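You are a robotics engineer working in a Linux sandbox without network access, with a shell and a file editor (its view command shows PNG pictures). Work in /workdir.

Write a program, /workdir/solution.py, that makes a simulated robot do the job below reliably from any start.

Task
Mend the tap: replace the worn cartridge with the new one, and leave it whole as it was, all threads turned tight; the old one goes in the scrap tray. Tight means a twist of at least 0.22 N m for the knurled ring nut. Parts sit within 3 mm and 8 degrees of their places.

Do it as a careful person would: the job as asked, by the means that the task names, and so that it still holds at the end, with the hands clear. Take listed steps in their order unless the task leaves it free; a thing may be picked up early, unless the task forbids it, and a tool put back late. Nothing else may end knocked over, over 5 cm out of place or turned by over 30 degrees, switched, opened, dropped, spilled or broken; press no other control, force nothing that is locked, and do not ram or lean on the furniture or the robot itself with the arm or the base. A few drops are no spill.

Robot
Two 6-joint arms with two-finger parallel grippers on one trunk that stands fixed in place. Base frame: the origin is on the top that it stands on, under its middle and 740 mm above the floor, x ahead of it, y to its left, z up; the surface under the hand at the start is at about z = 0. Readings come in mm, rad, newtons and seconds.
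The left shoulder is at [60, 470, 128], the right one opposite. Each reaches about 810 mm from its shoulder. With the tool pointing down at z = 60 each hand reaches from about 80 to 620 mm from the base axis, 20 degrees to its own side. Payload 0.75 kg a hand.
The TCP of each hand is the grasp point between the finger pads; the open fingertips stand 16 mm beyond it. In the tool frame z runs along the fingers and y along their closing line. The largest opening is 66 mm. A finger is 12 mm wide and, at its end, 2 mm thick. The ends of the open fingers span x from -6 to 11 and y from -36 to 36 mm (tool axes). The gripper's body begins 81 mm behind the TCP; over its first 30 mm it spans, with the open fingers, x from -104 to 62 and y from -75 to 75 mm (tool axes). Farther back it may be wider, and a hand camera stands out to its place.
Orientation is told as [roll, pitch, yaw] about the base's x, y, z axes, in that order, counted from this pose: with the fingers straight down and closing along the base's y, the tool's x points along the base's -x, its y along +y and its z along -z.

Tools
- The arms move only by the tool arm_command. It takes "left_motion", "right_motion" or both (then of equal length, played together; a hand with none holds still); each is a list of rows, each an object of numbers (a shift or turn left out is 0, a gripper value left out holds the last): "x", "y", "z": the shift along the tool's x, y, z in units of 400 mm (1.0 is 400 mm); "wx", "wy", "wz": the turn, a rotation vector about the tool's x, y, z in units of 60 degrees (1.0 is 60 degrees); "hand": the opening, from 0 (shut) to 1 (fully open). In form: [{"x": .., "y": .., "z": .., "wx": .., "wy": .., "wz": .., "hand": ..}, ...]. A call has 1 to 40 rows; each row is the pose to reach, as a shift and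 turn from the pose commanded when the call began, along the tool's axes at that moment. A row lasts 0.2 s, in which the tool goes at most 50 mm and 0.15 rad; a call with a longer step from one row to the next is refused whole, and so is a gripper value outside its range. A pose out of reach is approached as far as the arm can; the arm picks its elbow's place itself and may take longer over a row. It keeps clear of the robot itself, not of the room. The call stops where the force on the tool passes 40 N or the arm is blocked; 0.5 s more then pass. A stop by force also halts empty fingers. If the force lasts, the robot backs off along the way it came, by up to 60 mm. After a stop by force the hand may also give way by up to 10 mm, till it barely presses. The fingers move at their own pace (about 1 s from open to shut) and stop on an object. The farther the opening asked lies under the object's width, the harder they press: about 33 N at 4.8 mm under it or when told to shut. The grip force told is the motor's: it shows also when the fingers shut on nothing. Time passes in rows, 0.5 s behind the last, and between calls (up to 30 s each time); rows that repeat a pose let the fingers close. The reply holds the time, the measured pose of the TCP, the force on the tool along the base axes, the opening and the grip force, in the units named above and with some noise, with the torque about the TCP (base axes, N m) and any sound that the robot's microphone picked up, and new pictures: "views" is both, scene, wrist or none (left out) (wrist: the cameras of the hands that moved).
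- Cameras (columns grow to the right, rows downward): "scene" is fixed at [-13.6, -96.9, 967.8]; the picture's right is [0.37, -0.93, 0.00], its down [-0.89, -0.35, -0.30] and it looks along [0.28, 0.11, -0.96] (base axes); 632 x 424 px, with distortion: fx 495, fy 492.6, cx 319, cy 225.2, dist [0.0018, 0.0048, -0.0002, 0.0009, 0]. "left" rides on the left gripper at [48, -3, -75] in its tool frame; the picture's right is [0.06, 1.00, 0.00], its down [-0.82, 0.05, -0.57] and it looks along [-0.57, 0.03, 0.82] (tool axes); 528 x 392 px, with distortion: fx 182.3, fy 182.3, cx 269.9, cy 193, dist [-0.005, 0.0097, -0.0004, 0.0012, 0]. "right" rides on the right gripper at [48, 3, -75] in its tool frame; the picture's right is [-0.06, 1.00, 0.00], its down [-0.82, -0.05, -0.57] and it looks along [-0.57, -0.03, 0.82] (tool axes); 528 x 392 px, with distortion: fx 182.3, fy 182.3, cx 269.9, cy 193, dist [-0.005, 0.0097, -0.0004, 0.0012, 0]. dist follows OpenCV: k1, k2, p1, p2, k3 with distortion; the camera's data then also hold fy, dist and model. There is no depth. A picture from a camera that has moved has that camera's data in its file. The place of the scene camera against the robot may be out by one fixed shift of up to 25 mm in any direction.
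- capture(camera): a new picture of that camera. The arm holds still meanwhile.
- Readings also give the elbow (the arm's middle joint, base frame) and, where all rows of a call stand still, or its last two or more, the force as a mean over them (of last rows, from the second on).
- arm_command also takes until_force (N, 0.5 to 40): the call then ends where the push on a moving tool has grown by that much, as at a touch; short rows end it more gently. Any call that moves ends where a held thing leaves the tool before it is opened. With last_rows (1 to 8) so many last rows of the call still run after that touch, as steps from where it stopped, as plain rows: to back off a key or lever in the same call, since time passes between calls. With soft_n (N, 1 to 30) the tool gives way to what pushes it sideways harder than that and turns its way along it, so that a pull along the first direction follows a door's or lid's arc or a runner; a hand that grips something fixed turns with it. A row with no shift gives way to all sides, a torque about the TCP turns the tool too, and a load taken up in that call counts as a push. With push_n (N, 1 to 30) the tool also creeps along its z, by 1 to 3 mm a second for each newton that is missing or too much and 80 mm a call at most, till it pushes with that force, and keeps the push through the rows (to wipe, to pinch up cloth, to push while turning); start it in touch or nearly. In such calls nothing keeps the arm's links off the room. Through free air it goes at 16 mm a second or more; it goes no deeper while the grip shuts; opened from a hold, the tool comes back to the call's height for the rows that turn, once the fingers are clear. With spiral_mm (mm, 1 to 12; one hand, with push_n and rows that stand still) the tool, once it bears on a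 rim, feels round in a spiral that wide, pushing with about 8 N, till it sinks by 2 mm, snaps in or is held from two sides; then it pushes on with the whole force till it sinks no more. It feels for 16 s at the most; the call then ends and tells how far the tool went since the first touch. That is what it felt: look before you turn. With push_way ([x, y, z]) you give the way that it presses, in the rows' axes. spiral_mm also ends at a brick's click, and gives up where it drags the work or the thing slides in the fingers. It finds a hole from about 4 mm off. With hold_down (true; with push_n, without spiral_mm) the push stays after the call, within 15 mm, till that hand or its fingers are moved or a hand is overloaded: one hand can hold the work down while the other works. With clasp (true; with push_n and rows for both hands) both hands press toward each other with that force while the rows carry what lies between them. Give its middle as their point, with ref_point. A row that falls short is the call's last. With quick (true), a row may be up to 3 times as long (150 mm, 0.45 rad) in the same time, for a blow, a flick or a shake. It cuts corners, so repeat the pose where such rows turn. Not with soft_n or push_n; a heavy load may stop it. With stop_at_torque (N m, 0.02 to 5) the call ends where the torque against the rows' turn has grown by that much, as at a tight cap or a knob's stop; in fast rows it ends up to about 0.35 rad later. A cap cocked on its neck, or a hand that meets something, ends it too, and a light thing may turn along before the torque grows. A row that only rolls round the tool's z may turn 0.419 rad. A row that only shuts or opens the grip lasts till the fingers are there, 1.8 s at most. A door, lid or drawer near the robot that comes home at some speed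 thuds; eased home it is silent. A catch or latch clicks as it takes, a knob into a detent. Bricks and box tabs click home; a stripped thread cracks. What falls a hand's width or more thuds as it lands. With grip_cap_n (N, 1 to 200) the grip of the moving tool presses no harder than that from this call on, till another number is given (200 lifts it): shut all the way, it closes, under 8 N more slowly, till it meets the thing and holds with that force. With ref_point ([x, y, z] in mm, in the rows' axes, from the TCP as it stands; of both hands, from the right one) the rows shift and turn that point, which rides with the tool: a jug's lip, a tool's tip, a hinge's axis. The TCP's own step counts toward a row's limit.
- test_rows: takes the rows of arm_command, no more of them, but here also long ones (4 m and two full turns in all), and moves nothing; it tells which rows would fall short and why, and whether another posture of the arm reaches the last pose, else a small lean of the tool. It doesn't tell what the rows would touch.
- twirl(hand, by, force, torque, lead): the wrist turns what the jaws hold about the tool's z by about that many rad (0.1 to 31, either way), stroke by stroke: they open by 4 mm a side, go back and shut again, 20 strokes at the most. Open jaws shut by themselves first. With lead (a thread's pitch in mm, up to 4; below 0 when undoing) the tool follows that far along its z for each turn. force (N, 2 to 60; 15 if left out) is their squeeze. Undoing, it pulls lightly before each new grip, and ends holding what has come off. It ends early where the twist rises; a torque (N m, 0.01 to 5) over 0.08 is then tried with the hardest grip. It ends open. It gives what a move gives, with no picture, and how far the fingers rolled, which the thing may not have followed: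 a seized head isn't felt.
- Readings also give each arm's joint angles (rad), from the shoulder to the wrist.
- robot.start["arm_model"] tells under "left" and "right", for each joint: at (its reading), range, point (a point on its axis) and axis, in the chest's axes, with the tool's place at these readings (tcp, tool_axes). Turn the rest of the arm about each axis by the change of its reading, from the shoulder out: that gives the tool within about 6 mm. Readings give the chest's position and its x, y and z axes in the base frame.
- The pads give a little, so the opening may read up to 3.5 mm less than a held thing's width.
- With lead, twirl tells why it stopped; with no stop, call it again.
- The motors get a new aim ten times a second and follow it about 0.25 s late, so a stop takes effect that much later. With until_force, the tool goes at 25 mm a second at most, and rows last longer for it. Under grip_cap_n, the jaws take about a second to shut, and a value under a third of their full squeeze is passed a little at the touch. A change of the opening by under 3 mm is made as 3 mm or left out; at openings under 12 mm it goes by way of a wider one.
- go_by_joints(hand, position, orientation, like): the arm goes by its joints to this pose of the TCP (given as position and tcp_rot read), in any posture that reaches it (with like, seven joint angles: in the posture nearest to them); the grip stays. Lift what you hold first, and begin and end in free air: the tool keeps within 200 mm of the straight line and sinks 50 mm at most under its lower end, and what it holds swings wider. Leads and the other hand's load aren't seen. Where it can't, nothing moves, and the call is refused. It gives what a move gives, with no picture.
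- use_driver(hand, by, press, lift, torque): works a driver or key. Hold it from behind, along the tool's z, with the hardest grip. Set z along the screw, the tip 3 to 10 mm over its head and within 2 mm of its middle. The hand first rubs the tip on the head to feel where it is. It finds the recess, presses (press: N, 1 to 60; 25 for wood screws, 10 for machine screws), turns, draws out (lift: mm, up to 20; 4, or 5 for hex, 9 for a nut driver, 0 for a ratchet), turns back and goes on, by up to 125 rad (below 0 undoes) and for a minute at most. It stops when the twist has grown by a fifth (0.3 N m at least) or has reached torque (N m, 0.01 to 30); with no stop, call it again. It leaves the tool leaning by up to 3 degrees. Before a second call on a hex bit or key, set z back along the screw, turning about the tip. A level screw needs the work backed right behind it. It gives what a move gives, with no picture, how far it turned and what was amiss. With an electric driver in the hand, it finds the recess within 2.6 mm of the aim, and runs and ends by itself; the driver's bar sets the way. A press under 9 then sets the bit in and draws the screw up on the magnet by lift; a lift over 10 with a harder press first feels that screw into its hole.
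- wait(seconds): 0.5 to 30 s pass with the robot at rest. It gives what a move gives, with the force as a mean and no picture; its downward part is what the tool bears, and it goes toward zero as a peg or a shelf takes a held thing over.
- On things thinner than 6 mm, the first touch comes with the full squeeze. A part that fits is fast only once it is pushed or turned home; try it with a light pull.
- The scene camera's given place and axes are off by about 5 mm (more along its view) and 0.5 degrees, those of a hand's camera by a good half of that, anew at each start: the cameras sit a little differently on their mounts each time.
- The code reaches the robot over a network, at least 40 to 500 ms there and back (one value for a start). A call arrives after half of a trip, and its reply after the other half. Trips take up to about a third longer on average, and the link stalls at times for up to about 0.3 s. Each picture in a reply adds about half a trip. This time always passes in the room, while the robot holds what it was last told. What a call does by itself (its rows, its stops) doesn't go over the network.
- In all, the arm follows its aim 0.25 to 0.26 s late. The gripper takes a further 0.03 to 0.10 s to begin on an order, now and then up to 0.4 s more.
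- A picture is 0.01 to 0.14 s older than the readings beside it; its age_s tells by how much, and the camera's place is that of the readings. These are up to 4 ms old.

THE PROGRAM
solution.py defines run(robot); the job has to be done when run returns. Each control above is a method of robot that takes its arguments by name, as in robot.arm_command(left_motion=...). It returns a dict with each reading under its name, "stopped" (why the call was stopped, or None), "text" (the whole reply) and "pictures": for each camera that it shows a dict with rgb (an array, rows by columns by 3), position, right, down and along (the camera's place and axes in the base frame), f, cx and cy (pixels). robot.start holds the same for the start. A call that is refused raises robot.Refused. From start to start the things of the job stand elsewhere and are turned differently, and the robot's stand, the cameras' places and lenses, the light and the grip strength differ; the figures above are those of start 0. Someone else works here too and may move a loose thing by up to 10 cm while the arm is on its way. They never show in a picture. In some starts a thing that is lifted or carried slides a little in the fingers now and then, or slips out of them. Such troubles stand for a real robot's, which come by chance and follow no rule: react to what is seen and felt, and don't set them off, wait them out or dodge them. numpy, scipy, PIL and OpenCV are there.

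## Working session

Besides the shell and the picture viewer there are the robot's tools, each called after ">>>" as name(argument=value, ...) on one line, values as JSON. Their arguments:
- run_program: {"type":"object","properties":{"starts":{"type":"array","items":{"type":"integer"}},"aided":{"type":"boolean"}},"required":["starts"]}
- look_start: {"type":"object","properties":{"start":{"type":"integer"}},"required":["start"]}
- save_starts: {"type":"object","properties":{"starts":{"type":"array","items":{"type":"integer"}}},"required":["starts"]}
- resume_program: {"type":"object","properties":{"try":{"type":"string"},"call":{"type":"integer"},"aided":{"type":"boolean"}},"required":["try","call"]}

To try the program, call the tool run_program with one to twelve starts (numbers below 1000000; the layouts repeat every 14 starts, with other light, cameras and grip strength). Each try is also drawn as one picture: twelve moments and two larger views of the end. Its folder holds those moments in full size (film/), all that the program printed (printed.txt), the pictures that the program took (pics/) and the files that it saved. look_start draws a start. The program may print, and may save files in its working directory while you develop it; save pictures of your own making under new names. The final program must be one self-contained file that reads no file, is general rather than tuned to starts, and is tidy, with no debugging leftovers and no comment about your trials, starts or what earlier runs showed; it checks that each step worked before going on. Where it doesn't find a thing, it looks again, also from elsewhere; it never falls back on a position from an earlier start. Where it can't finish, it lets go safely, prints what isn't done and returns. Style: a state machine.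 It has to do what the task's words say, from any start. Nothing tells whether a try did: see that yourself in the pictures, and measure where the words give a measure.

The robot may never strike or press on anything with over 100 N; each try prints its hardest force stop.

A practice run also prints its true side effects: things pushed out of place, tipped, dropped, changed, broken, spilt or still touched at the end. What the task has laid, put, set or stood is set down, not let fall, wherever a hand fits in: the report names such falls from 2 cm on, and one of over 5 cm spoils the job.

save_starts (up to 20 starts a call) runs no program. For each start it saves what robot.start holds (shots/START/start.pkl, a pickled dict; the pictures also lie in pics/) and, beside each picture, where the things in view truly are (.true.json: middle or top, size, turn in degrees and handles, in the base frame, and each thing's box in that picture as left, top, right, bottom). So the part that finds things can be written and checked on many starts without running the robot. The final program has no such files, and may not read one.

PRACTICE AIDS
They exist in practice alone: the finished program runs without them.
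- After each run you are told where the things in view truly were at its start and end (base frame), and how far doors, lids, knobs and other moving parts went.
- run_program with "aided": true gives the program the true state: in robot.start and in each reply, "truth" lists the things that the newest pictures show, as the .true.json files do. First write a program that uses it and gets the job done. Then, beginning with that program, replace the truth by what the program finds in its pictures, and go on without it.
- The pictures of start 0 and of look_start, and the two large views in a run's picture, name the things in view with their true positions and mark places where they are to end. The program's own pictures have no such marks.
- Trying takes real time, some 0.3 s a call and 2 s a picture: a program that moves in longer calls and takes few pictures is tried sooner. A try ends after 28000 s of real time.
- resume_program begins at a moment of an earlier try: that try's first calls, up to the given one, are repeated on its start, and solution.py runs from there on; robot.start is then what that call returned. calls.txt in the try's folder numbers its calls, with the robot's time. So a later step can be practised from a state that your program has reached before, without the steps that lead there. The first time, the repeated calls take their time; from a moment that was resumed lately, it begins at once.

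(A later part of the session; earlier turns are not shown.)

```bash
cd /workdir; cat src/f_bench.py; cat tail.py
```

```text
# ---------------------------------------------------------------- the bench

def hand_points(gap=OPEN):
    """Points on the outside of the fingers and the gripper's body, in the tool frame."""
    points = [(x, y, -81) for x in (-104, -62, -20, 20, 62) for y in (-75, -38, 0, 38, 75)]
    points += [(62, 0, -65), (35, 0, -65)] + [(x, y, -200) for x in (-50, 50) for y in (-50, 50)]
    for up in (0, 12, 25, 40, 60, 80):
        points += [(x, side * y, 16 - up) for side in (-1, 1) for x in (-6 - 0.15 * up, 11 + 0.25 * up)
                   for y in (gap / 2, gap / 2 + 3 + 0.4 * up)]
    return np.array(points, float)


def clears_table(tool, level=0.0):
    """Whether the hand keeps off the table; the farther from the TCP, the less surely its place is known."""
    points = hand_points()
    return bool(np.all(carry(tool, points)[:, 2] - level > 0.08 * np.linalg.norm(points - 16 * UP, axis=1) - 1.5))


def posts_of(shape, frame):
    """Upright posts (x, y, radius, top) that cover a shape."""
    x, y, radius, bottom, top = shape.solids.T
    middles, half = carry(frame, np.c_[x, y, (bottom + top) / 2]), (top - bottom) / 2
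    sine, cosine = np.sin(lean_of(frame)), np.cos(lean_of(frame))
    return np.c_[middles[:, :2], np.hypot(radius, half * sine), middles[:, 2] + half * cosine + radius * sine]


def beside(points, posts):
    """How far each point lies to the side of each post."""
    return np.linalg.norm(points[..., None, :2] - posts[:, :2], axis=-1) - posts[:, 2]


def clearance(points, posts):
    """The least distance between some points and some posts; over all but the leading axes of the points."""
    return np.maximum(beside(points, posts), points[..., None, 2] - posts[:, 3]).min((-1, -2))


def hand_on(frame, height, yaw, ahead=0.0):
    """The tool pose with the fingers down the axis of a thing at frame, and the TCP that high over its foot."""
    return frame @ hand_down(height * UP, yaw - heading(frame[:3, 0])) @ pose((-ahead, 0, 0))


def backed(tool, distance):
    return tool @ pose(-distance * UP)


def knees(heights):
    """A few indices such that straight lines between them keep over the heights, and close to them."""
    kept = [0]
    while kept[-1] < len(heights) - 1:
        first = kept[-1]
        for last in range(len(heights) - 1, first, -1):
            over = np.linspace(heights[first], heights[last], last - first + 1) - heights[first:last + 1]
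            if over.min() > -2 and over.max() < 25:
                break
        kept.append(last)
    return kept


TRAY = Shape(None, [(x, y, 12, 0, 30) for x in np.linspace(-57, 57, 7) for y in np.linspace(-47, 47, 6)
                    if abs(x) > 50 or abs(y) > 40])
FOOT = Shape(None, [(x, y, 25, 0, 8) for x in (-60, -38, 0, 38, 60) for y in (-28, 0, 28) if abs(x) < 50 or y == 0])


class Bench:
    """What is known of the things on the table, and where that leaves room for a hand."""

    def __init__(self, arms):
        self.worn, self.new, self.nut, self.shroud, self.lever = tap_parts()
        self.stack = [self.worn, self.nut, self.shroud, self.lever]
        self.tap, self.tray, self.loose, self.views = None, None, {}, []
        self.fixtures = [(0, 0, 55, 50), (-10, 0, 30, 900)]
        for arm in arms:
            self.fixtures += [(*arm.chain.shoulder[:2], 120, 35), (*arm.chain.shoulder[:2], 62, 190)]

    def seat(self, part, rise=0.0):
        return self.tap @ pose((part.seat + rise) * UP)

    def top(self):
        return max([NECK_TOP] + [part.seat + part.height for part in self.stack])

    def in_tray(self, point):
        return self.tray is not None and bool(np.all(np.abs(carry(inverse(self.tray), point)) < (58, 48, 40)))

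    def things(self):
        """The (shape, pose) of the tap's pieces and the loose parts."""
        pieces = [] if self.tap is None else [(shape, self.tap @ at) for shape, at in tap_pieces(self.stack)]
        return pieces + list(self.loose.items())

    def posts(self, but=None):
        things = self.things() + [(FOOT, self.tap), (TRAY, self.tray)]
        return np.vstack([self.fixtures] + [posts_of(shape, frame) for shape, frame in things
                                            if shape is not but and frame is not None])

    def rooms(self, tools, points, but=None):
        """How much room points that ride with the tool have at each of some poses."""
        posts = self.posts(but)
        return np.array([clearance(carry(tool, points), posts) for tool in tools])

    def bare(self, points):
        """Which points were bare table when they were last seen."""
        out = np.zeros(points.shape[:-1], bool)
        for view in self.views:
            out = np.where(view.shows(points), view.colour(points, TABLE) > 0.4, out)
        return out

    def route(self, arm, goal):
        """Poses that take the hand over the things in between to a goal.  What it holds is kept low."""
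        start, posts, points = arm.tool, self.posts(), hand_points(arm.gap)
        margin = 12 if arm.part else 16
        if arm.part:
            points = np.r_[points, carry(arm.grasp, arm.part.shell)]
        for end in (start, goal):
            room = np.maximum(beside(carry(end, points), posts), carry(end, points)[:, 2:] - posts[:, 3]).min(0)
            posts[:, 2] -= np.where(posts[:, 3] > 160, np.maximum(margin + 1 - room, 0), 0)
        floor = 0 if arm.part else min(start[2, 3], goal[2, 3])

        def leg(first, last):
            frames = np.array(arm.chain.path(first, last, 8))
            frames[:, 2, 3] = 0
            needs = []
            for frame in frames:
                placed = carry(frame, points)
                tops = np.where(beside(placed, posts) < margin, posts[:, 3], 4).max(1)
                needs.append(max(floor, (tops + margin - placed[:, 2]).max()))
            frames[:, 2, 3] = ndimage.maximum_filter1d(needs, 3)
            if any(frame[2, 3] > max(min(arm.chain.ceiling(frame[:3, 3]), 340), start[2, 3], goal[2, 3]) for frame in frames):
                return None
            return list(frames[knees(frames[:, 2, 3])])

        def ways():
            yield [start, goal]
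            for distance, share, way in grid([70, 140], [0.5, 0, 1], np.arange(8) * np.pi / 4):
                via = start[:3, 3] + share * (goal[:3, 3] - start[:3, 3]) + distance * along(way)
                if arm.chain.reaches(via, 200) and via[0] > 100:
                    bearing = heading(via - arm.chain.shoulder)
                    yield [start] + [hand_down(via, bearing + arm.chain.roll_of(end)) for end in (start, goal)] + [goal]

        for way in ways():
            stops = []
            for first, last in zip(way, way[1:]):
                more = leg(first, last)
                if more is None:
                    break
                stops += more
            else:
                stops = [start] + stops + [goal]
                if not arm.part:
                    stops[1][2, 3], stops[-2][2, 3] = max(stops[1][2, 3], start[2, 3]), max(stops[-2][2, 3], goal[2, 3])
                return [stop for before, stop in zip(stops, stops[1:]) if apart(before, stop) > 1]
        raise Trouble("there is no free way for the hand")

    def best_pose(self, arm, tools, merits, points, but=None, least=3.0):
        """Of some tool poses, the one that the arm can take with the most merit and room; None if there is none."""
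        rooms = self.rooms(tools, points, but)
        for k in np.argsort(-np.asarray(merits) - np.minimum(rooms, 22)):
            roll = ROLL_RANGE - 0.1 - 0.7 * lean_of(tools[k])
            if rooms[k] > least and abs(arm.chain.roll_of(tools[k])) < roll and arm.chain.allows(tools[k]):
                return tools[k]
        return None

    def grip(self, arm, part, frame):
        """The tool pose for taking a part off the table.  One that doesn't stand upright is taken with a
        leaning hand, so that leaning the other way will turn it up."""
        axis, handle, present = frame[:3, 2], heading(frame[:3, 0]), yaw_of_hand(arm.tool)
        yaws, leans = present + steps(np.pi, 10 * DEG), np.arange(-48, 41, 8) * DEG
        if axis[2] > 0.7:
            askew = steps(30, 10) * DEG
            yaws = np.r_[handle + askew, handle + np.pi + askew] if part.has_handle else yaws
            tools = [hand_on(frame, part.grip, yaw, 0 if part is self.nut else 1.5) for yaw in yaws]
            merits = -15 * np.abs(wrap(yaws - handle)) if part.has_handle else -2 * np.abs(wrap(yaws - present))
        else:
            if axis[2] > -0.7:
                yaws = heading(axis) + np.array([0, np.pi]) + part.has_handle * np.pi / 2
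                leans = [0.0] if part.has_handle or part is self.worn else leans
            elif part.has_handle:
                yaws = handle + np.array([38, -38, 142, -142]) * DEG
            centre = carry(frame, part.middle)
            centre[2] = max(centre[2], carry(frame, part.shell)[:, 2].min() + 17)
            tools = [hand_down(centre, yaw) @ nudge(np.r_[0, 0, 0, 0, lean, 0]) @ pose((-2.5, 0, -7))
                     for yaw in yaws for lean in leans]
            tools = [tool for tool in tools if clears_table(tool)
                     and not (part.has_handle and axis[2] < -0.7 and tool[:3, 2] @ frame[:3, 0] > 0.05)]
            merits = [-max(np.arccos(-tool[:3, 2] @ axis) / DEG, 55) - 2 * abs(wrap(yaw_of_hand(tool) - present))
                      for tool in tools]
        tool = self.best_pose(arm, tools, merits, hand_points(), part, -3.0)
        if tool is None:
            raise Trouble(f"the hand can't get at the {part.name}")
        return tool

    def placing(self, arm, spot):
        """The tool pose at which the part in the hand touches a spot, as nearly upright as the hand can lean
        it; None if there is no room."""
        part, way = arm.part, np.cross(arm.grasp[:3, 2], -UP)
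        crooked = np.arccos(np.clip(-arm.grasp[2, 2], -1, 1))
        keep = crooked > (60 if part is self.worn else 165) * DEG
        for lean in np.linspace(0 if keep else min(crooked, 56 * DEG), 0, 15):
            rotation = FINGERS_DOWN @ turn(way / (norm(way) + 1e-9) * lean)
            tool = part.resting(rotation @ arm.grasp[:3, :3]) @ inverse(arm.grasp)
            if lean < 8 * DEG or clears_table(tool):
                break
        yaws = yaw_of_hand(arm.tool) + steps(np.pi, 15 * DEG)
        tools = [upright(spot, yaw) @ tool for yaw in yaws]
        merits = -4 * np.abs(wrap(yaws - yaw_of_hand(arm.tool)))
        if part.has_handle:
            merits -= [15 * abs(wrap(heading((each @ arm.grasp)[:3, 0]) - heading(self.tap[:3, 0]))) for each in tools]
        points = np.r_[hand_points(arm.gap + 16), carry(arm.grasp, part.shell)]
        return self.best_pose(arm, tools, merits, points, least=0.0 if self.in_tray(spot) else 18.0)

    def free_spots(self, arms, near):
        """Bare places with room round them that each of these arms reaches, the best first."""
        cells = grid(np.arange(40, 520, 15.0), np.arange(-500, 501, 15.0), [0.0])
        cells = cells[[all(arm.chain.reaches(cell, 170) and arm.chain.distance(cell) > 220 for arm in arms) for cell in cells]]
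        posts = self.posts()
        rooms, headrooms = (beside(cells, some).min(1) for some in (posts, posts[posts[:, 3] > 110]))
        costs = np.linalg.norm((cells - near)[:, :2], axis=1) - 2.5 * np.minimum(rooms, 80) - np.minimum(headrooms, 130)
        cells = cells[[k for k in np.argsort(costs) if rooms[k] > 42 and not self.in_tray(cells[k])][:200]]
        return cells[self.bare(cells[:, None] + np.concatenate([spots(r, 0, 10) for r in (12, 30, 48)])).mean(1) > 0.95]


# ==== dev tail
import pickle as _pk, time as _tm, traceback as _tb, sys as _sys
np.set_printoptions(precision=1, suppress=True, linewidth=220)
_LOG=[];_N=[0];_TRUTH={};_DBG=open('debug.txt','w')
def dbg(*a): _print(*a,file=_DBG,flush=True)
_print=print
def print(*a,**k):
    if 'Traceback' in str(a[0]) or 'Error' in str(a[0]) or 'Trouble' in str(a[0]) or 'cpu' in str(a[0]) or str(a[0])[:1].isalpha() and len(str(a[0]))<300: _print(*a,**k)
    if 'file' not in k: dbg('=====',*a)
class _Proxy:
    def __init__(s,r): s.r=r;s.start=r.start;s.Refused=r.Refused;_LOG.append(('start',None,r.start))
    def __getattr__(s,name):
        def f(**k):
            _N[0]+=1
            try: rep=getattr(s.r,name)(**k)
            except s.r.Refused as e:
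                dbg(_N[0],'REFUSED',e);_LOG.append((name,k,str(e)));raise
            _LOG.append((name,k,rep))
            for t in rep.get('truth') or []:
                if 'centre' in t:_TRUTH[t['name']]=t
            fr=_sys._getframe(2);who=[]
            while fr and fr.f_code.co_name!='run': who.append(fr.f_code.co_name);fr=fr.f_back
            who='<'.join(w for w in who if w not in('send','follow'))
            if name=='arm_command':
                h='left' if 'left_motion' in k else 'right';row=k[h+'_motion'][-1];arm=[a for a in _JOB[0].arms if a.side==h][0]
                p=np.array(rep[h+'_position']);old=arm.link.readings;arm.link.readings={**old,**rep};T=arm.tool;ld=''
                tap=_JOB[0].bench.tap
                if tap is not None and norm(T[:2,3]-tap[:2,3])<25:
                    X=inverse(tap)@(T@arm.grasp if arm.part else T);ld=f"{'part' if arm.part else 'tcp'}@tap {X[:3,3]} {X[:2,2]/DEG}"
                arm.link.readings=old
                extra=[l for l in rep['text'].split('\n') if not l.startswith(('left','right','chest','t:'))]
                dbg(_N[0],rep['t'],who,h[0],len(k[h+'_motion']),np.array([row['x'],row['y'],row['z']])*400,round(row['wz']*60),{a:b for a,b in k.items() if 'motion' not in a and a not in('views','push_way')} or '','|',T[:3,3],round(yaw_of_hand(T)/DEG),ld,'F',np.array(rep[h+'_contact_force']),'Tz',rep[h+'_wrist_torque'][2],'gap',rep[h+'_finger_gap'],(rep['stopped'] or '').replace('the force on the tool changed by as much as was asked','FORCE')[:150],' '.join(extra)[:300])
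            else: dbg(_N[0],name,k,who)
            if 0: dbg('      truth',[(t['name'][:9],t['centre'],t['yaw'],t['tilt']) for t in rep['truth'] if 'centre' in t and 'leaf' not in t['name'] and 'tray' not in t['name']])
            return rep
        return f
_JOB=[None]
def _wrap_fit(obj,name):
    old=getattr(obj,name) if obj else globals()[name]
    def f(*a,**k):
        r=old(*a,**k);view=[x for x in a if isinstance(x,View)][0];part=[x.name for x in a if isinstance(x,Part)]
        if r is None: dbg('      ',name,part,'None');return r
        rel=inverse(view.tool)@r.pose if name=='find_held' else r.pose
        dbg('      ',name,part,rel[:3,3],'lean',rel[:2,2]/DEG,'yaw',round(heading(rel[:3,0])/DEG,1),'share',[round(r.share(l),2) for l in sorted(set(r.edges.label))],len(r.edges),'rise',round(getattr(r,'rise',0),2),'score',round(float(getattr(r,'score',0)),2))
        _FITS.append((_N[0],name,r.edges.points,r.frame,r.good));return r
    setattr(obj,name,f) if obj else globals().__setitem__(name,f)
_FITS=[]
for _o,_n in((None,'find_held'),(None,'find_standing'),(None,'fit_tap_afresh'),(Job,'sight_tap'),(Job,'fit_on_tap')):_wrap_fit(_o,_n)
def run(robot):
    t0=_tm.process_time()
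    try:
        _JOB[0]=Job(_Proxy(robot));_JOB[0].run()
    except Exception:
        print('Error',_JOB[0] and _JOB[0].part and _JOB[0].part.name,[f.name for f in _tb.extract_tb(_sys.exc_info()[2])][2:],_tb.format_exc().split('\n')[-2]);dbg(_tb.format_exc())
    finally:
        _pk.dump((_LOG,_FITS),open('log.pkl','wb'));print('cpu',round(_tm.process_time()-t0))
```

```bash
cd /workdir; cat src/g_job.py
```

```text
# ---------------------------------------------------------------- the job

STROKE = 2 * 2.7
TWIST = 0.42
FIRM_PUSH = 28


def level_with(frame, onto):
    """A pose at the origin of onto and with its z, turned as little as can be from that of frame."""
    return pose(onto[:3, 3], turn(np.cross(frame[:3, 2], onto[:3, 2])) @ frame[:3, :3])


def hand_on(frame, height, yaw, ahead=0.0):
    """The tool pose with the fingers down the axis of a thing at frame, and the TCP that high over its foot."""
    return frame @ hand_down(height * UP, yaw - heading(frame[:3, 0])) @ pose((-ahead, 0, 0))


class Job:
    """The state machine.  Each state is a method that returns the next one."""

    def __init__(self, robot):
        self.link = Link(robot)
        self.arms = [Arm(self.link, side) for side in ("left", "right")]
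        self.bench = Bench(self.arms)
        self.arm = self.main = None
        self.part = None
        self.lever_turn = 0.0
        self.scrapped = self.tight = False

    def run(self):
        state = self.survey
        while state:
            print(f"{self.link.readings['t']:6.1f} s  {state.__name__} {self.part.name if self.part else ''}")
            state = state()

    # ------------------------------------------------------------ moving and looking

    def travel(self, goal, but=None):
        self.arm.go(*self.bench.route(self.arm, goal, but), pace=30 if self.arm.part else 45)

    def stand_aside(self, arm):
        side = np.sign(arm.chain.shoulder[1])
        goal = hand_down((220, 330 * side, 300), -side * np.pi / 2)
        if norm(gap_between(arm.tool, goal)[:3]) > 30:
            arm.go(*(self.bench.route(arm, goal) if self.bench.tap is not None else [goal]))

    def use(self, arm):
        if self.arm not in (None, arm):
            self.stand_aside(self.arm)
        self.arm = arm

    def scene_view(self):
        picture = Picture(self.link.call("capture", camera="scene")["pictures"]["scene"])
        return View(picture, picture.place)

    def within_roll(self, point, yaw, limit=ROLL_RANGE - 0.15):
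        """The yaw nearest to the one given that the wrist allows at a point."""
        bearing = heading(point - self.arm.chain.shoulder)
        return bearing + np.clip(wrap(yaw - bearing), -limit, limit)

    def tap_yaw(self):
        """From behind the spout the camera sees the most of the tap."""
        return self.within_roll(self.bench.tap[:3, 3], heading(self.bench.tap[:3, 0]))

    def sight_tap(self, view, stack):
        """Corrects the tap's pose by a view from close by."""
        view.screens += [thing for thing in self.bench.loose.items()]
        view.screens += [(part, self.bench.seat(part)) for part in self.bench.stack if part not in stack]
        fit = view.fit(tap_pieces(stack), self.bench.tap, view.tool, [1, 1, 1, 0.25, 0.25, 0.6])
        view.screens = view.screens[:1 if view.arm.part else 0]
        if fit.share(0) > 0.6 and fit.count(0) > 20:
            self.bench.tap = fit.pose
        return fit

    def fit_on_tap(self, view, part):
        """The fit of the topmost part, which may sit higher than its seat."""
        seat = self.bench.seat(part) @ upright((0, 0, 0), self.lever_turn * part.has_handle)
        guess = view.best_of(alone(part), seat, shifted(seat, np.arange(-2, 16, 1.0)[:, None] * UP))
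        fit = view.fit(alone(part), guess, guess, [0.4, 0.4, 3, 0.5, 0.5, 8])
        fit.rise = float(carry(inverse(seat), fit.pose[:3, 3])[2])
        return fit

    def view_tap(self, yaw=None):
        """Looks at the tap from above; gives the fit of its topmost part."""
        bench = self.bench
        self.use(self.main)
        self.travel(hand_on(bench.tap, bench.top() + 36, self.tap_yaw() if yaw is None else yaw))
        view = self.arm.look()
        self.sight_tap(view, bench.stack[:-1])
        top = self.fit_on_tap(view, bench.stack[-1])
        if top.share() > 0.5 and abs(top.rise) < 2:
            self.sight_tap(view, bench.stack)
            top = self.fit_on_tap(view, bench.stack[-1])
        return top

    def take_hold(self, part, frame, yaw, ahead):
        """Lowers the open hand round a part and grips it."""
        arm, goal = self.arm, hand_on(frame, part.grip, yaw, ahead)
        arm.go(moved(goal, np.r_[0, 0, 9, 0, 0, 0]), pace=20)
        arm.settle(goal, side=0.8 if part is self.bench.nut else 1.3)
        arm.close_on(part, frame)

    def slide_to(self, height):
        """Moves the part in the hand along the tap's axis till its foot is at a height."""
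        arm, tap = self.arm, self.bench.tap
        way = np.sign(height - carry(inverse(tap), arm.load[:3, 3])[2])
        for _ in range(20):
            now = carry(inverse(tap), arm.load[:3, 3])[2]
            if (now - height) * way > -3:
                return
            goal = level_with(arm.load, tap @ pose((now + np.clip(height - now, -10, 10)) * UP))
            arm.step(gap_between(arm.tool, goal @ inverse(arm.grasp)), pace=4)
        raise Trouble(f"the {arm.part.name} does not slide along the tap")

    def let_go(self):
        """Opens the fingers and draws the hand up off the part."""
        arm, part = self.arm, self.arm.part
        arm.open(min(OPEN, 2 * part.radius + 16))
        arm.go(moved(arm.tool, np.r_[0, 0, part.height - part.grip + 30, 0, 0, 0]), pace=20)
        arm.open()

    def set_down(self, frame):
        """Lowers the part in the hand till it stands at a pose."""
        arm = self.arm
        goal = frame @ inverse(arm.grasp)
        arm.go(moved(goal, np.r_[0, 0, 22, 0, 0, 0]), pace=20)
        arm.settle(moved(goal, np.r_[0, 0, 9, 0, 0, 0]), side=4, height=3, lean=1.2, tries=2)
        for _ in range(4):
            before = arm.load[2, 3] - frame[2, 3]
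            touched = arm.shift(-(max(before, 0) + 9) * UP, pace=3, until_force=5)
            height = arm.load[2, 3] - frame[2, 3]
            if touched and (height < 2.5 or before - height < 0.7 and height < 12):
                break
        else:
            raise Trouble(f"the {arm.part.name} met something before it was down")
        self.bench.loose[arm.part] = level_with(arm.load, upright(np.r_[arm.load[:2, 3], frame[2, 3]]))
        self.let_go()

    # ------------------------------------------------------------ states

    def survey(self):
        """Finds the tap, and measures the errors of both arms on it."""
        bench = self.bench
        for arm in self.arms:
            self.stand_aside(arm)
        scene, wrists = self.scene_view(), [arm.look() for arm in self.arms]
        leads = [fit.pose for fit in (fit_tap_afresh(view, bench.stack) for view in wrists) if fit]
        leads += [frame for _, frame in find_boxes(scene, 120, 100, 8, SLATE, 4)]
        for lead in leads:
            foot = lead[:3, 3] * [1, 1, 0]
            arm = min(self.arms, key=lambda each: each.chain.distance(foot))
            if not arm.chain.reaches(foot, 230) or norm(foot) < 100:
                continue
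            self.use(arm)
            across = min((heading(lead[:3, 0]) + side * np.pi / 2 for side in (-1, 1)),
                         key=lambda yaw: abs(arm.chain.roll_of(hand_down(foot, yaw))))
            arm.go(hand_down(foot + min(260, arm.chain.ceiling(foot)) * UP, across))
            view = arm.look()
            fit = fit_tap_afresh(view, bench.stack)
            if fit:
                break
        else:
            raise Trouble("the tap is not found")
        self.main, sightings = arm, [(view, fit)]
        bench.tap = calibrate(self.arms, fit.pose, sightings)
        bearing = heading(foot - arm.chain.shoulder)
        toward = np.sign(wrap(self.tap_yaw() - bearing))
        for yaw in (bearing - toward * 1.8, self.tap_yaw() - toward * 1.6, self.tap_yaw()):
            arm.go(hand_on(bench.tap, 215, yaw))
            view = arm.look()
            fit = view.fit(tap_pieces(bench.stack), bench.tap, view.tool, [3, 3, 3, 1, 1, 1.5], (5, 3, 2, 1.5))
            if fit.share(0) > 0.7 and fit.share() > 0.6:
                sightings.append((view, fit))
                bench.tap = calibrate(self.arms, bench.tap, sightings)
        for view in wrists:
            fit = fit_tap_afresh(view, bench.stack)
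            if fit and norm(gap_between(fit.pose, bench.tap) * [1, 1, 1, 100, 100, 100]) < 80:
                sightings.append((view, fit))
        bench.tap = calibrate(self.arms, bench.tap, sightings)
        for view in wrists:
            view.tool = view.reading @ view.arm.error(view.joints, view.arm.offsets)
            view.place = view.tool @ view.arm.camera(view.arm.camera_tilt)
        frames = shifted(bench.tap, grid(steps(42, 2), steps(42, 2), [0.0]))
        seen = scene.best_of(tap_pieces(bench.stack), bench.tap, frames, 1.5)
        scene.place = pose(bench.tap[:3, 3] - seen[:3, 3]) @ scene.place
        bench.views = [scene] + wrists
        scene.screens = bench.things()
        bench.fixtures += find_leaflet(scene)
        fits = [fit for fit in (find_standing(view, bench.new, np.array([280, 0, 0.0]), 400) for view in bench.views) if fit]
        bench.loose[bench.new] = upright(max(fits, key=lambda fit: fit.score).pose[:3, 3] * [1, 1, 0])
        bench.tray = max((box for view in bench.views for box in find_boxes(view, 130, 110, 24, RED, 1)), key=lambda box: box[0])[1]
        return self.choose

    def choose(self):
        """Picks the next part to deal with."""
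        bench = self.bench
        if bench.worn in bench.stack:
            self.part = bench.stack[-1]
            return self.unscrew if self.part is bench.nut else self.take_off
        if not self.scrapped:
            self.part = bench.worn
            return self.fetch
        if bench.nut in bench.stack and not self.tight:
            self.part = bench.nut
            return self.tighten
        self.part = next((part for part in (bench.new, bench.nut, bench.shroud, bench.lever) if part not in bench.stack), None)
        return self.fetch if self.part else self.finish

    def deliver(self):
        """Decides where the part in the hand goes."""
        bench = self.bench
        if self.part is bench.worn:
            return self.scrap if self.arm.chain.reaches(bench.tray[:3, 3], 140) else self.park
        return self.put_on if self.arm is self.main and bench.worn not in bench.stack else self.park

    def take_off(self):
        """Pulls the topmost part off the tap."""
        bench, part = self.bench, self.part
        fit = self.view_tap()
        if part.has_handle:
            self.lever_turn = wrap(heading(fit.pose[:3, 0]) - heading(bench.tap[:3, 0]))
        self.take_hold(part, fit.pose, self.tap_yaw(), 1.5)
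        return self.lift_off

    def lift_off(self):
        bench = self.bench
        bench.stack.pop()
        self.slide_to(bench.top() + 12)
        return self.deliver

    def unscrew(self):
        """Turns the ring nut off stroke by stroke, with a light pull after each."""
        bench, arm, nut = self.bench, self.main, self.bench.nut
        fit = self.view_tap()
        frame = level_with(fit.pose, bench.seat(nut, fit.rise))
        bearing = heading(frame[:3, 3] - arm.chain.shoulder)
        self.travel(hand_on(bench.tap, bench.top() + 30, bearing - STROKE / 2))
        self.take_hold(nut, frame, bearing - STROKE / 2, 0)
        for _ in range(12):
            arm.roll(-STROKE)
            low = arm.tool[2, 3]
            for _ in range(3):
                arm.shift(6 * bench.tap[:3, 2], pace=3)
                if arm.tool[2, 3] - low > 5 or arm.value("contact_force")[2] < -12:
                    break
            if arm.tool[2, 3] - low > 5:
                return self.lift_off
            arm.shift((low - arm.tool[2, 3] - 2) * UP, pace=3)
            frame = frame @ pose(1.2 * UP)
            arm.open()
            arm.roll(arm.chain.roll_of(arm.tool) + STROKE / 2)
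            arm.settle(hand_on(frame, nut.grip, bearing - STROKE / 2), side=0.8)
            arm.close_on(nut, frame)
        raise Trouble("the ring nut does not come off")

    def park(self):
        """Stands the part in the hand on a bare spot; a cartridge goes where the other arm reaches it too."""
        bench, arm, part = self.bench, self.arm, self.part
        arms = self.arms if part in (bench.worn, bench.new) else [arm]
        for spot in bench.free_spots(part, arms, bench.tap[:3, 3])[:60]:
            yaws = [bench.free_yaw(each, spot + part.grip * UP, yaw_of_hand(arm.tool)) for each in arms]
            if min(room for _, room in yaws) < 18:
                continue
            frame = level_with(turn_about(arm.load, yaws[arms.index(arm)][0] - yaw_of_hand(arm.tool)), upright(spot))
            if clearance(carry(frame, shell_points(part)), bench.posts()) > 25:
                break
        else:
            raise Trouble(f"there is no room for the {part.name}")
        self.travel(pose(60 * UP) @ frame @ inverse(arm.grasp))
        arm.look()
        self.set_down(frame)
        return self.choose

    def fetch(self):
        """Picks a part up from the table."""
        bench, part = self.bench, self.part
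        for height in (110, 50, 50, 50, 50):
            frame = bench.loose[part]
            foot = frame[:3, 3]
            goal = bench.tray if part is bench.worn else bench.tap
            able = [arm for arm in self.arms if arm.chain.reaches(foot, part.grip + 100)]
            self.use(min(able, key=lambda arm: arm.chain.distance(goal[:3, 3])))
            arm, allowed, wanted = self.arm, None, yaw_of_hand(self.arm.tool)
            if part.has_handle:
                wanted = heading(frame[:3, 0]) + wrap(self.tap_yaw() - heading(bench.tap[:3, 0]) - self.lever_turn)
                allowed = lambda yaw: abs(wrap(yaw - wanted)) < 0.3
            yaw, room = bench.free_yaw(arm, foot + part.grip * UP, wanted, part, allowed)
            self.travel(hand_down(foot + min(part.grip + height, arm.chain.ceiling(foot)) * UP, yaw))
            fit = find_standing(arm.look(), part, foot, 130)
            if fit is None:
                raise Trouble(f"the {part.name} is not where it was")
            bench.loose[part] = level_with(fit.pose, upright(fit.pose[:3, 3] * [1, 1, 0]))
            if height < 60 and norm(fit.pose[:2, 3] - foot[:2]) < 8:
                break
        self.take_hold(part, level_with(fit.pose, upright(fit.pose[:3, 3])), yaw, 0 if part is bench.nut else 1.5)
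        del bench.loose[part]
        arm.go(moved(arm.tool, np.r_[0, 0, 25, 0, 0, 0]), pace=12)
        return self.deliver

    def scrap(self):
        """Stands the worn cartridge in the tray."""
        bench, arm = self.bench, self.arm
        middle = bench.tray[:3, 3] * [1, 1, 0]
        yaw, _ = bench.free_yaw(arm, middle + 41 * UP, yaw_of_hand(arm.tool))
        self.travel(hand_down(middle + 35 * along(yaw) + min(200, arm.chain.ceiling(middle + 35 * along(yaw))) * UP, yaw))
        score, bench.tray = find_boxes(arm.look(), 130, 110, 28, RED, 1)[0]
        middle = bench.tray[:3, 3] * [1, 1, 0]
        frame = level_with(arm.load, upright(middle + 4 * UP))
        self.travel(pose(50 * UP) @ frame @ inverse(arm.grasp))
        self.set_down(frame)
        self.scrapped = True
        return self.choose

    def put_on(self):
        """Puts the part in the hand on the tap and pushes it home."""
        bench, arm, part = self.bench, self.arm, self.part
        entry = {bench.new: NECK_TOP, bench.nut: NECK_TOP, bench.shroud: 114, bench.lever: 140}[part]
        bearing = heading(bench.tap[:3, 3] - arm.chain.shoulder)

        def hand_for(height, yaw):
            onto = bench.tap @ upright(height * UP, self.lever_turn)
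            if not part.has_handle:
                onto = level_with(turn_about(arm.load, yaw - yaw_of_hand(arm.tool)), onto)
            return onto @ inverse(arm.grasp)

        yaw = self.tap_yaw()
        self.travel(hand_for(bench.top() + 28, yaw))
        self.sight_tap(arm.look(), bench.stack)
        if part is bench.nut:
            yaw = bearing + STROKE / 2
            arm.go(hand_for(bench.top() + 20, yaw))
        arm.settle(hand_for(bench.top() + 10, yaw), side=1.5, height=4, point=arm.grasp[:3, 3])
        self.slide_to(entry + 8)
        self.sight_tap(arm.look(), bench.stack)
        arm.settle(hand_for(entry + 3, yaw), side=0.5, height=2, lean=0.6, tries=8, point=arm.grasp[:3, 3])
        down = -bench.tap[:3, 2]
        arm.press(8, down, rows=15)
        if part is bench.nut:
            arm.roll(STROKE, push_n=6)
        else:
            arm.press(FIRM_PUSH, down, rows=15)
        self.let_go()
        bench.stack.append(part)
        fit = self.view_tap()
        return self.choose

    def tighten(self):
        """Turns the ring nut on stroke by stroke till it is tight."""
        bench, arm, nut = self.bench, self.main, self.bench.nut
        fit = self.view_tap()
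        frame = level_with(fit.pose, bench.seat(nut, fit.rise))
        bearing = heading(frame[:3, 3] - arm.chain.shoulder)
        self.travel(hand_on(bench.tap, bench.top() + 30, bearing + STROKE / 2))
        self.take_hold(nut, frame, bearing + STROKE / 2, 0)
        for _ in range(12):
            if arm.roll(STROKE, pace=0.135, stop_at_torque=0.25):
                break
            frame = frame @ pose(-1.2 * UP)
            arm.open()
            arm.roll(arm.chain.roll_of(arm.tool) - STROKE / 2)
            arm.settle(hand_on(frame, nut.grip, bearing + STROKE / 2), side=0.8)
            arm.close_on(nut, frame)
        arm.send([np.zeros(6)] * 4)
        self.let_go()
        self.view_tap()
        self.tight = True
        return self.choose

    def finish(self):
        self.stand_aside(self.arm)


def turn_about(frame, yaw):
    return moved(frame, np.r_[0, 0, 0, yaw * UP])


def run(robot):
    Job(robot).run()
```

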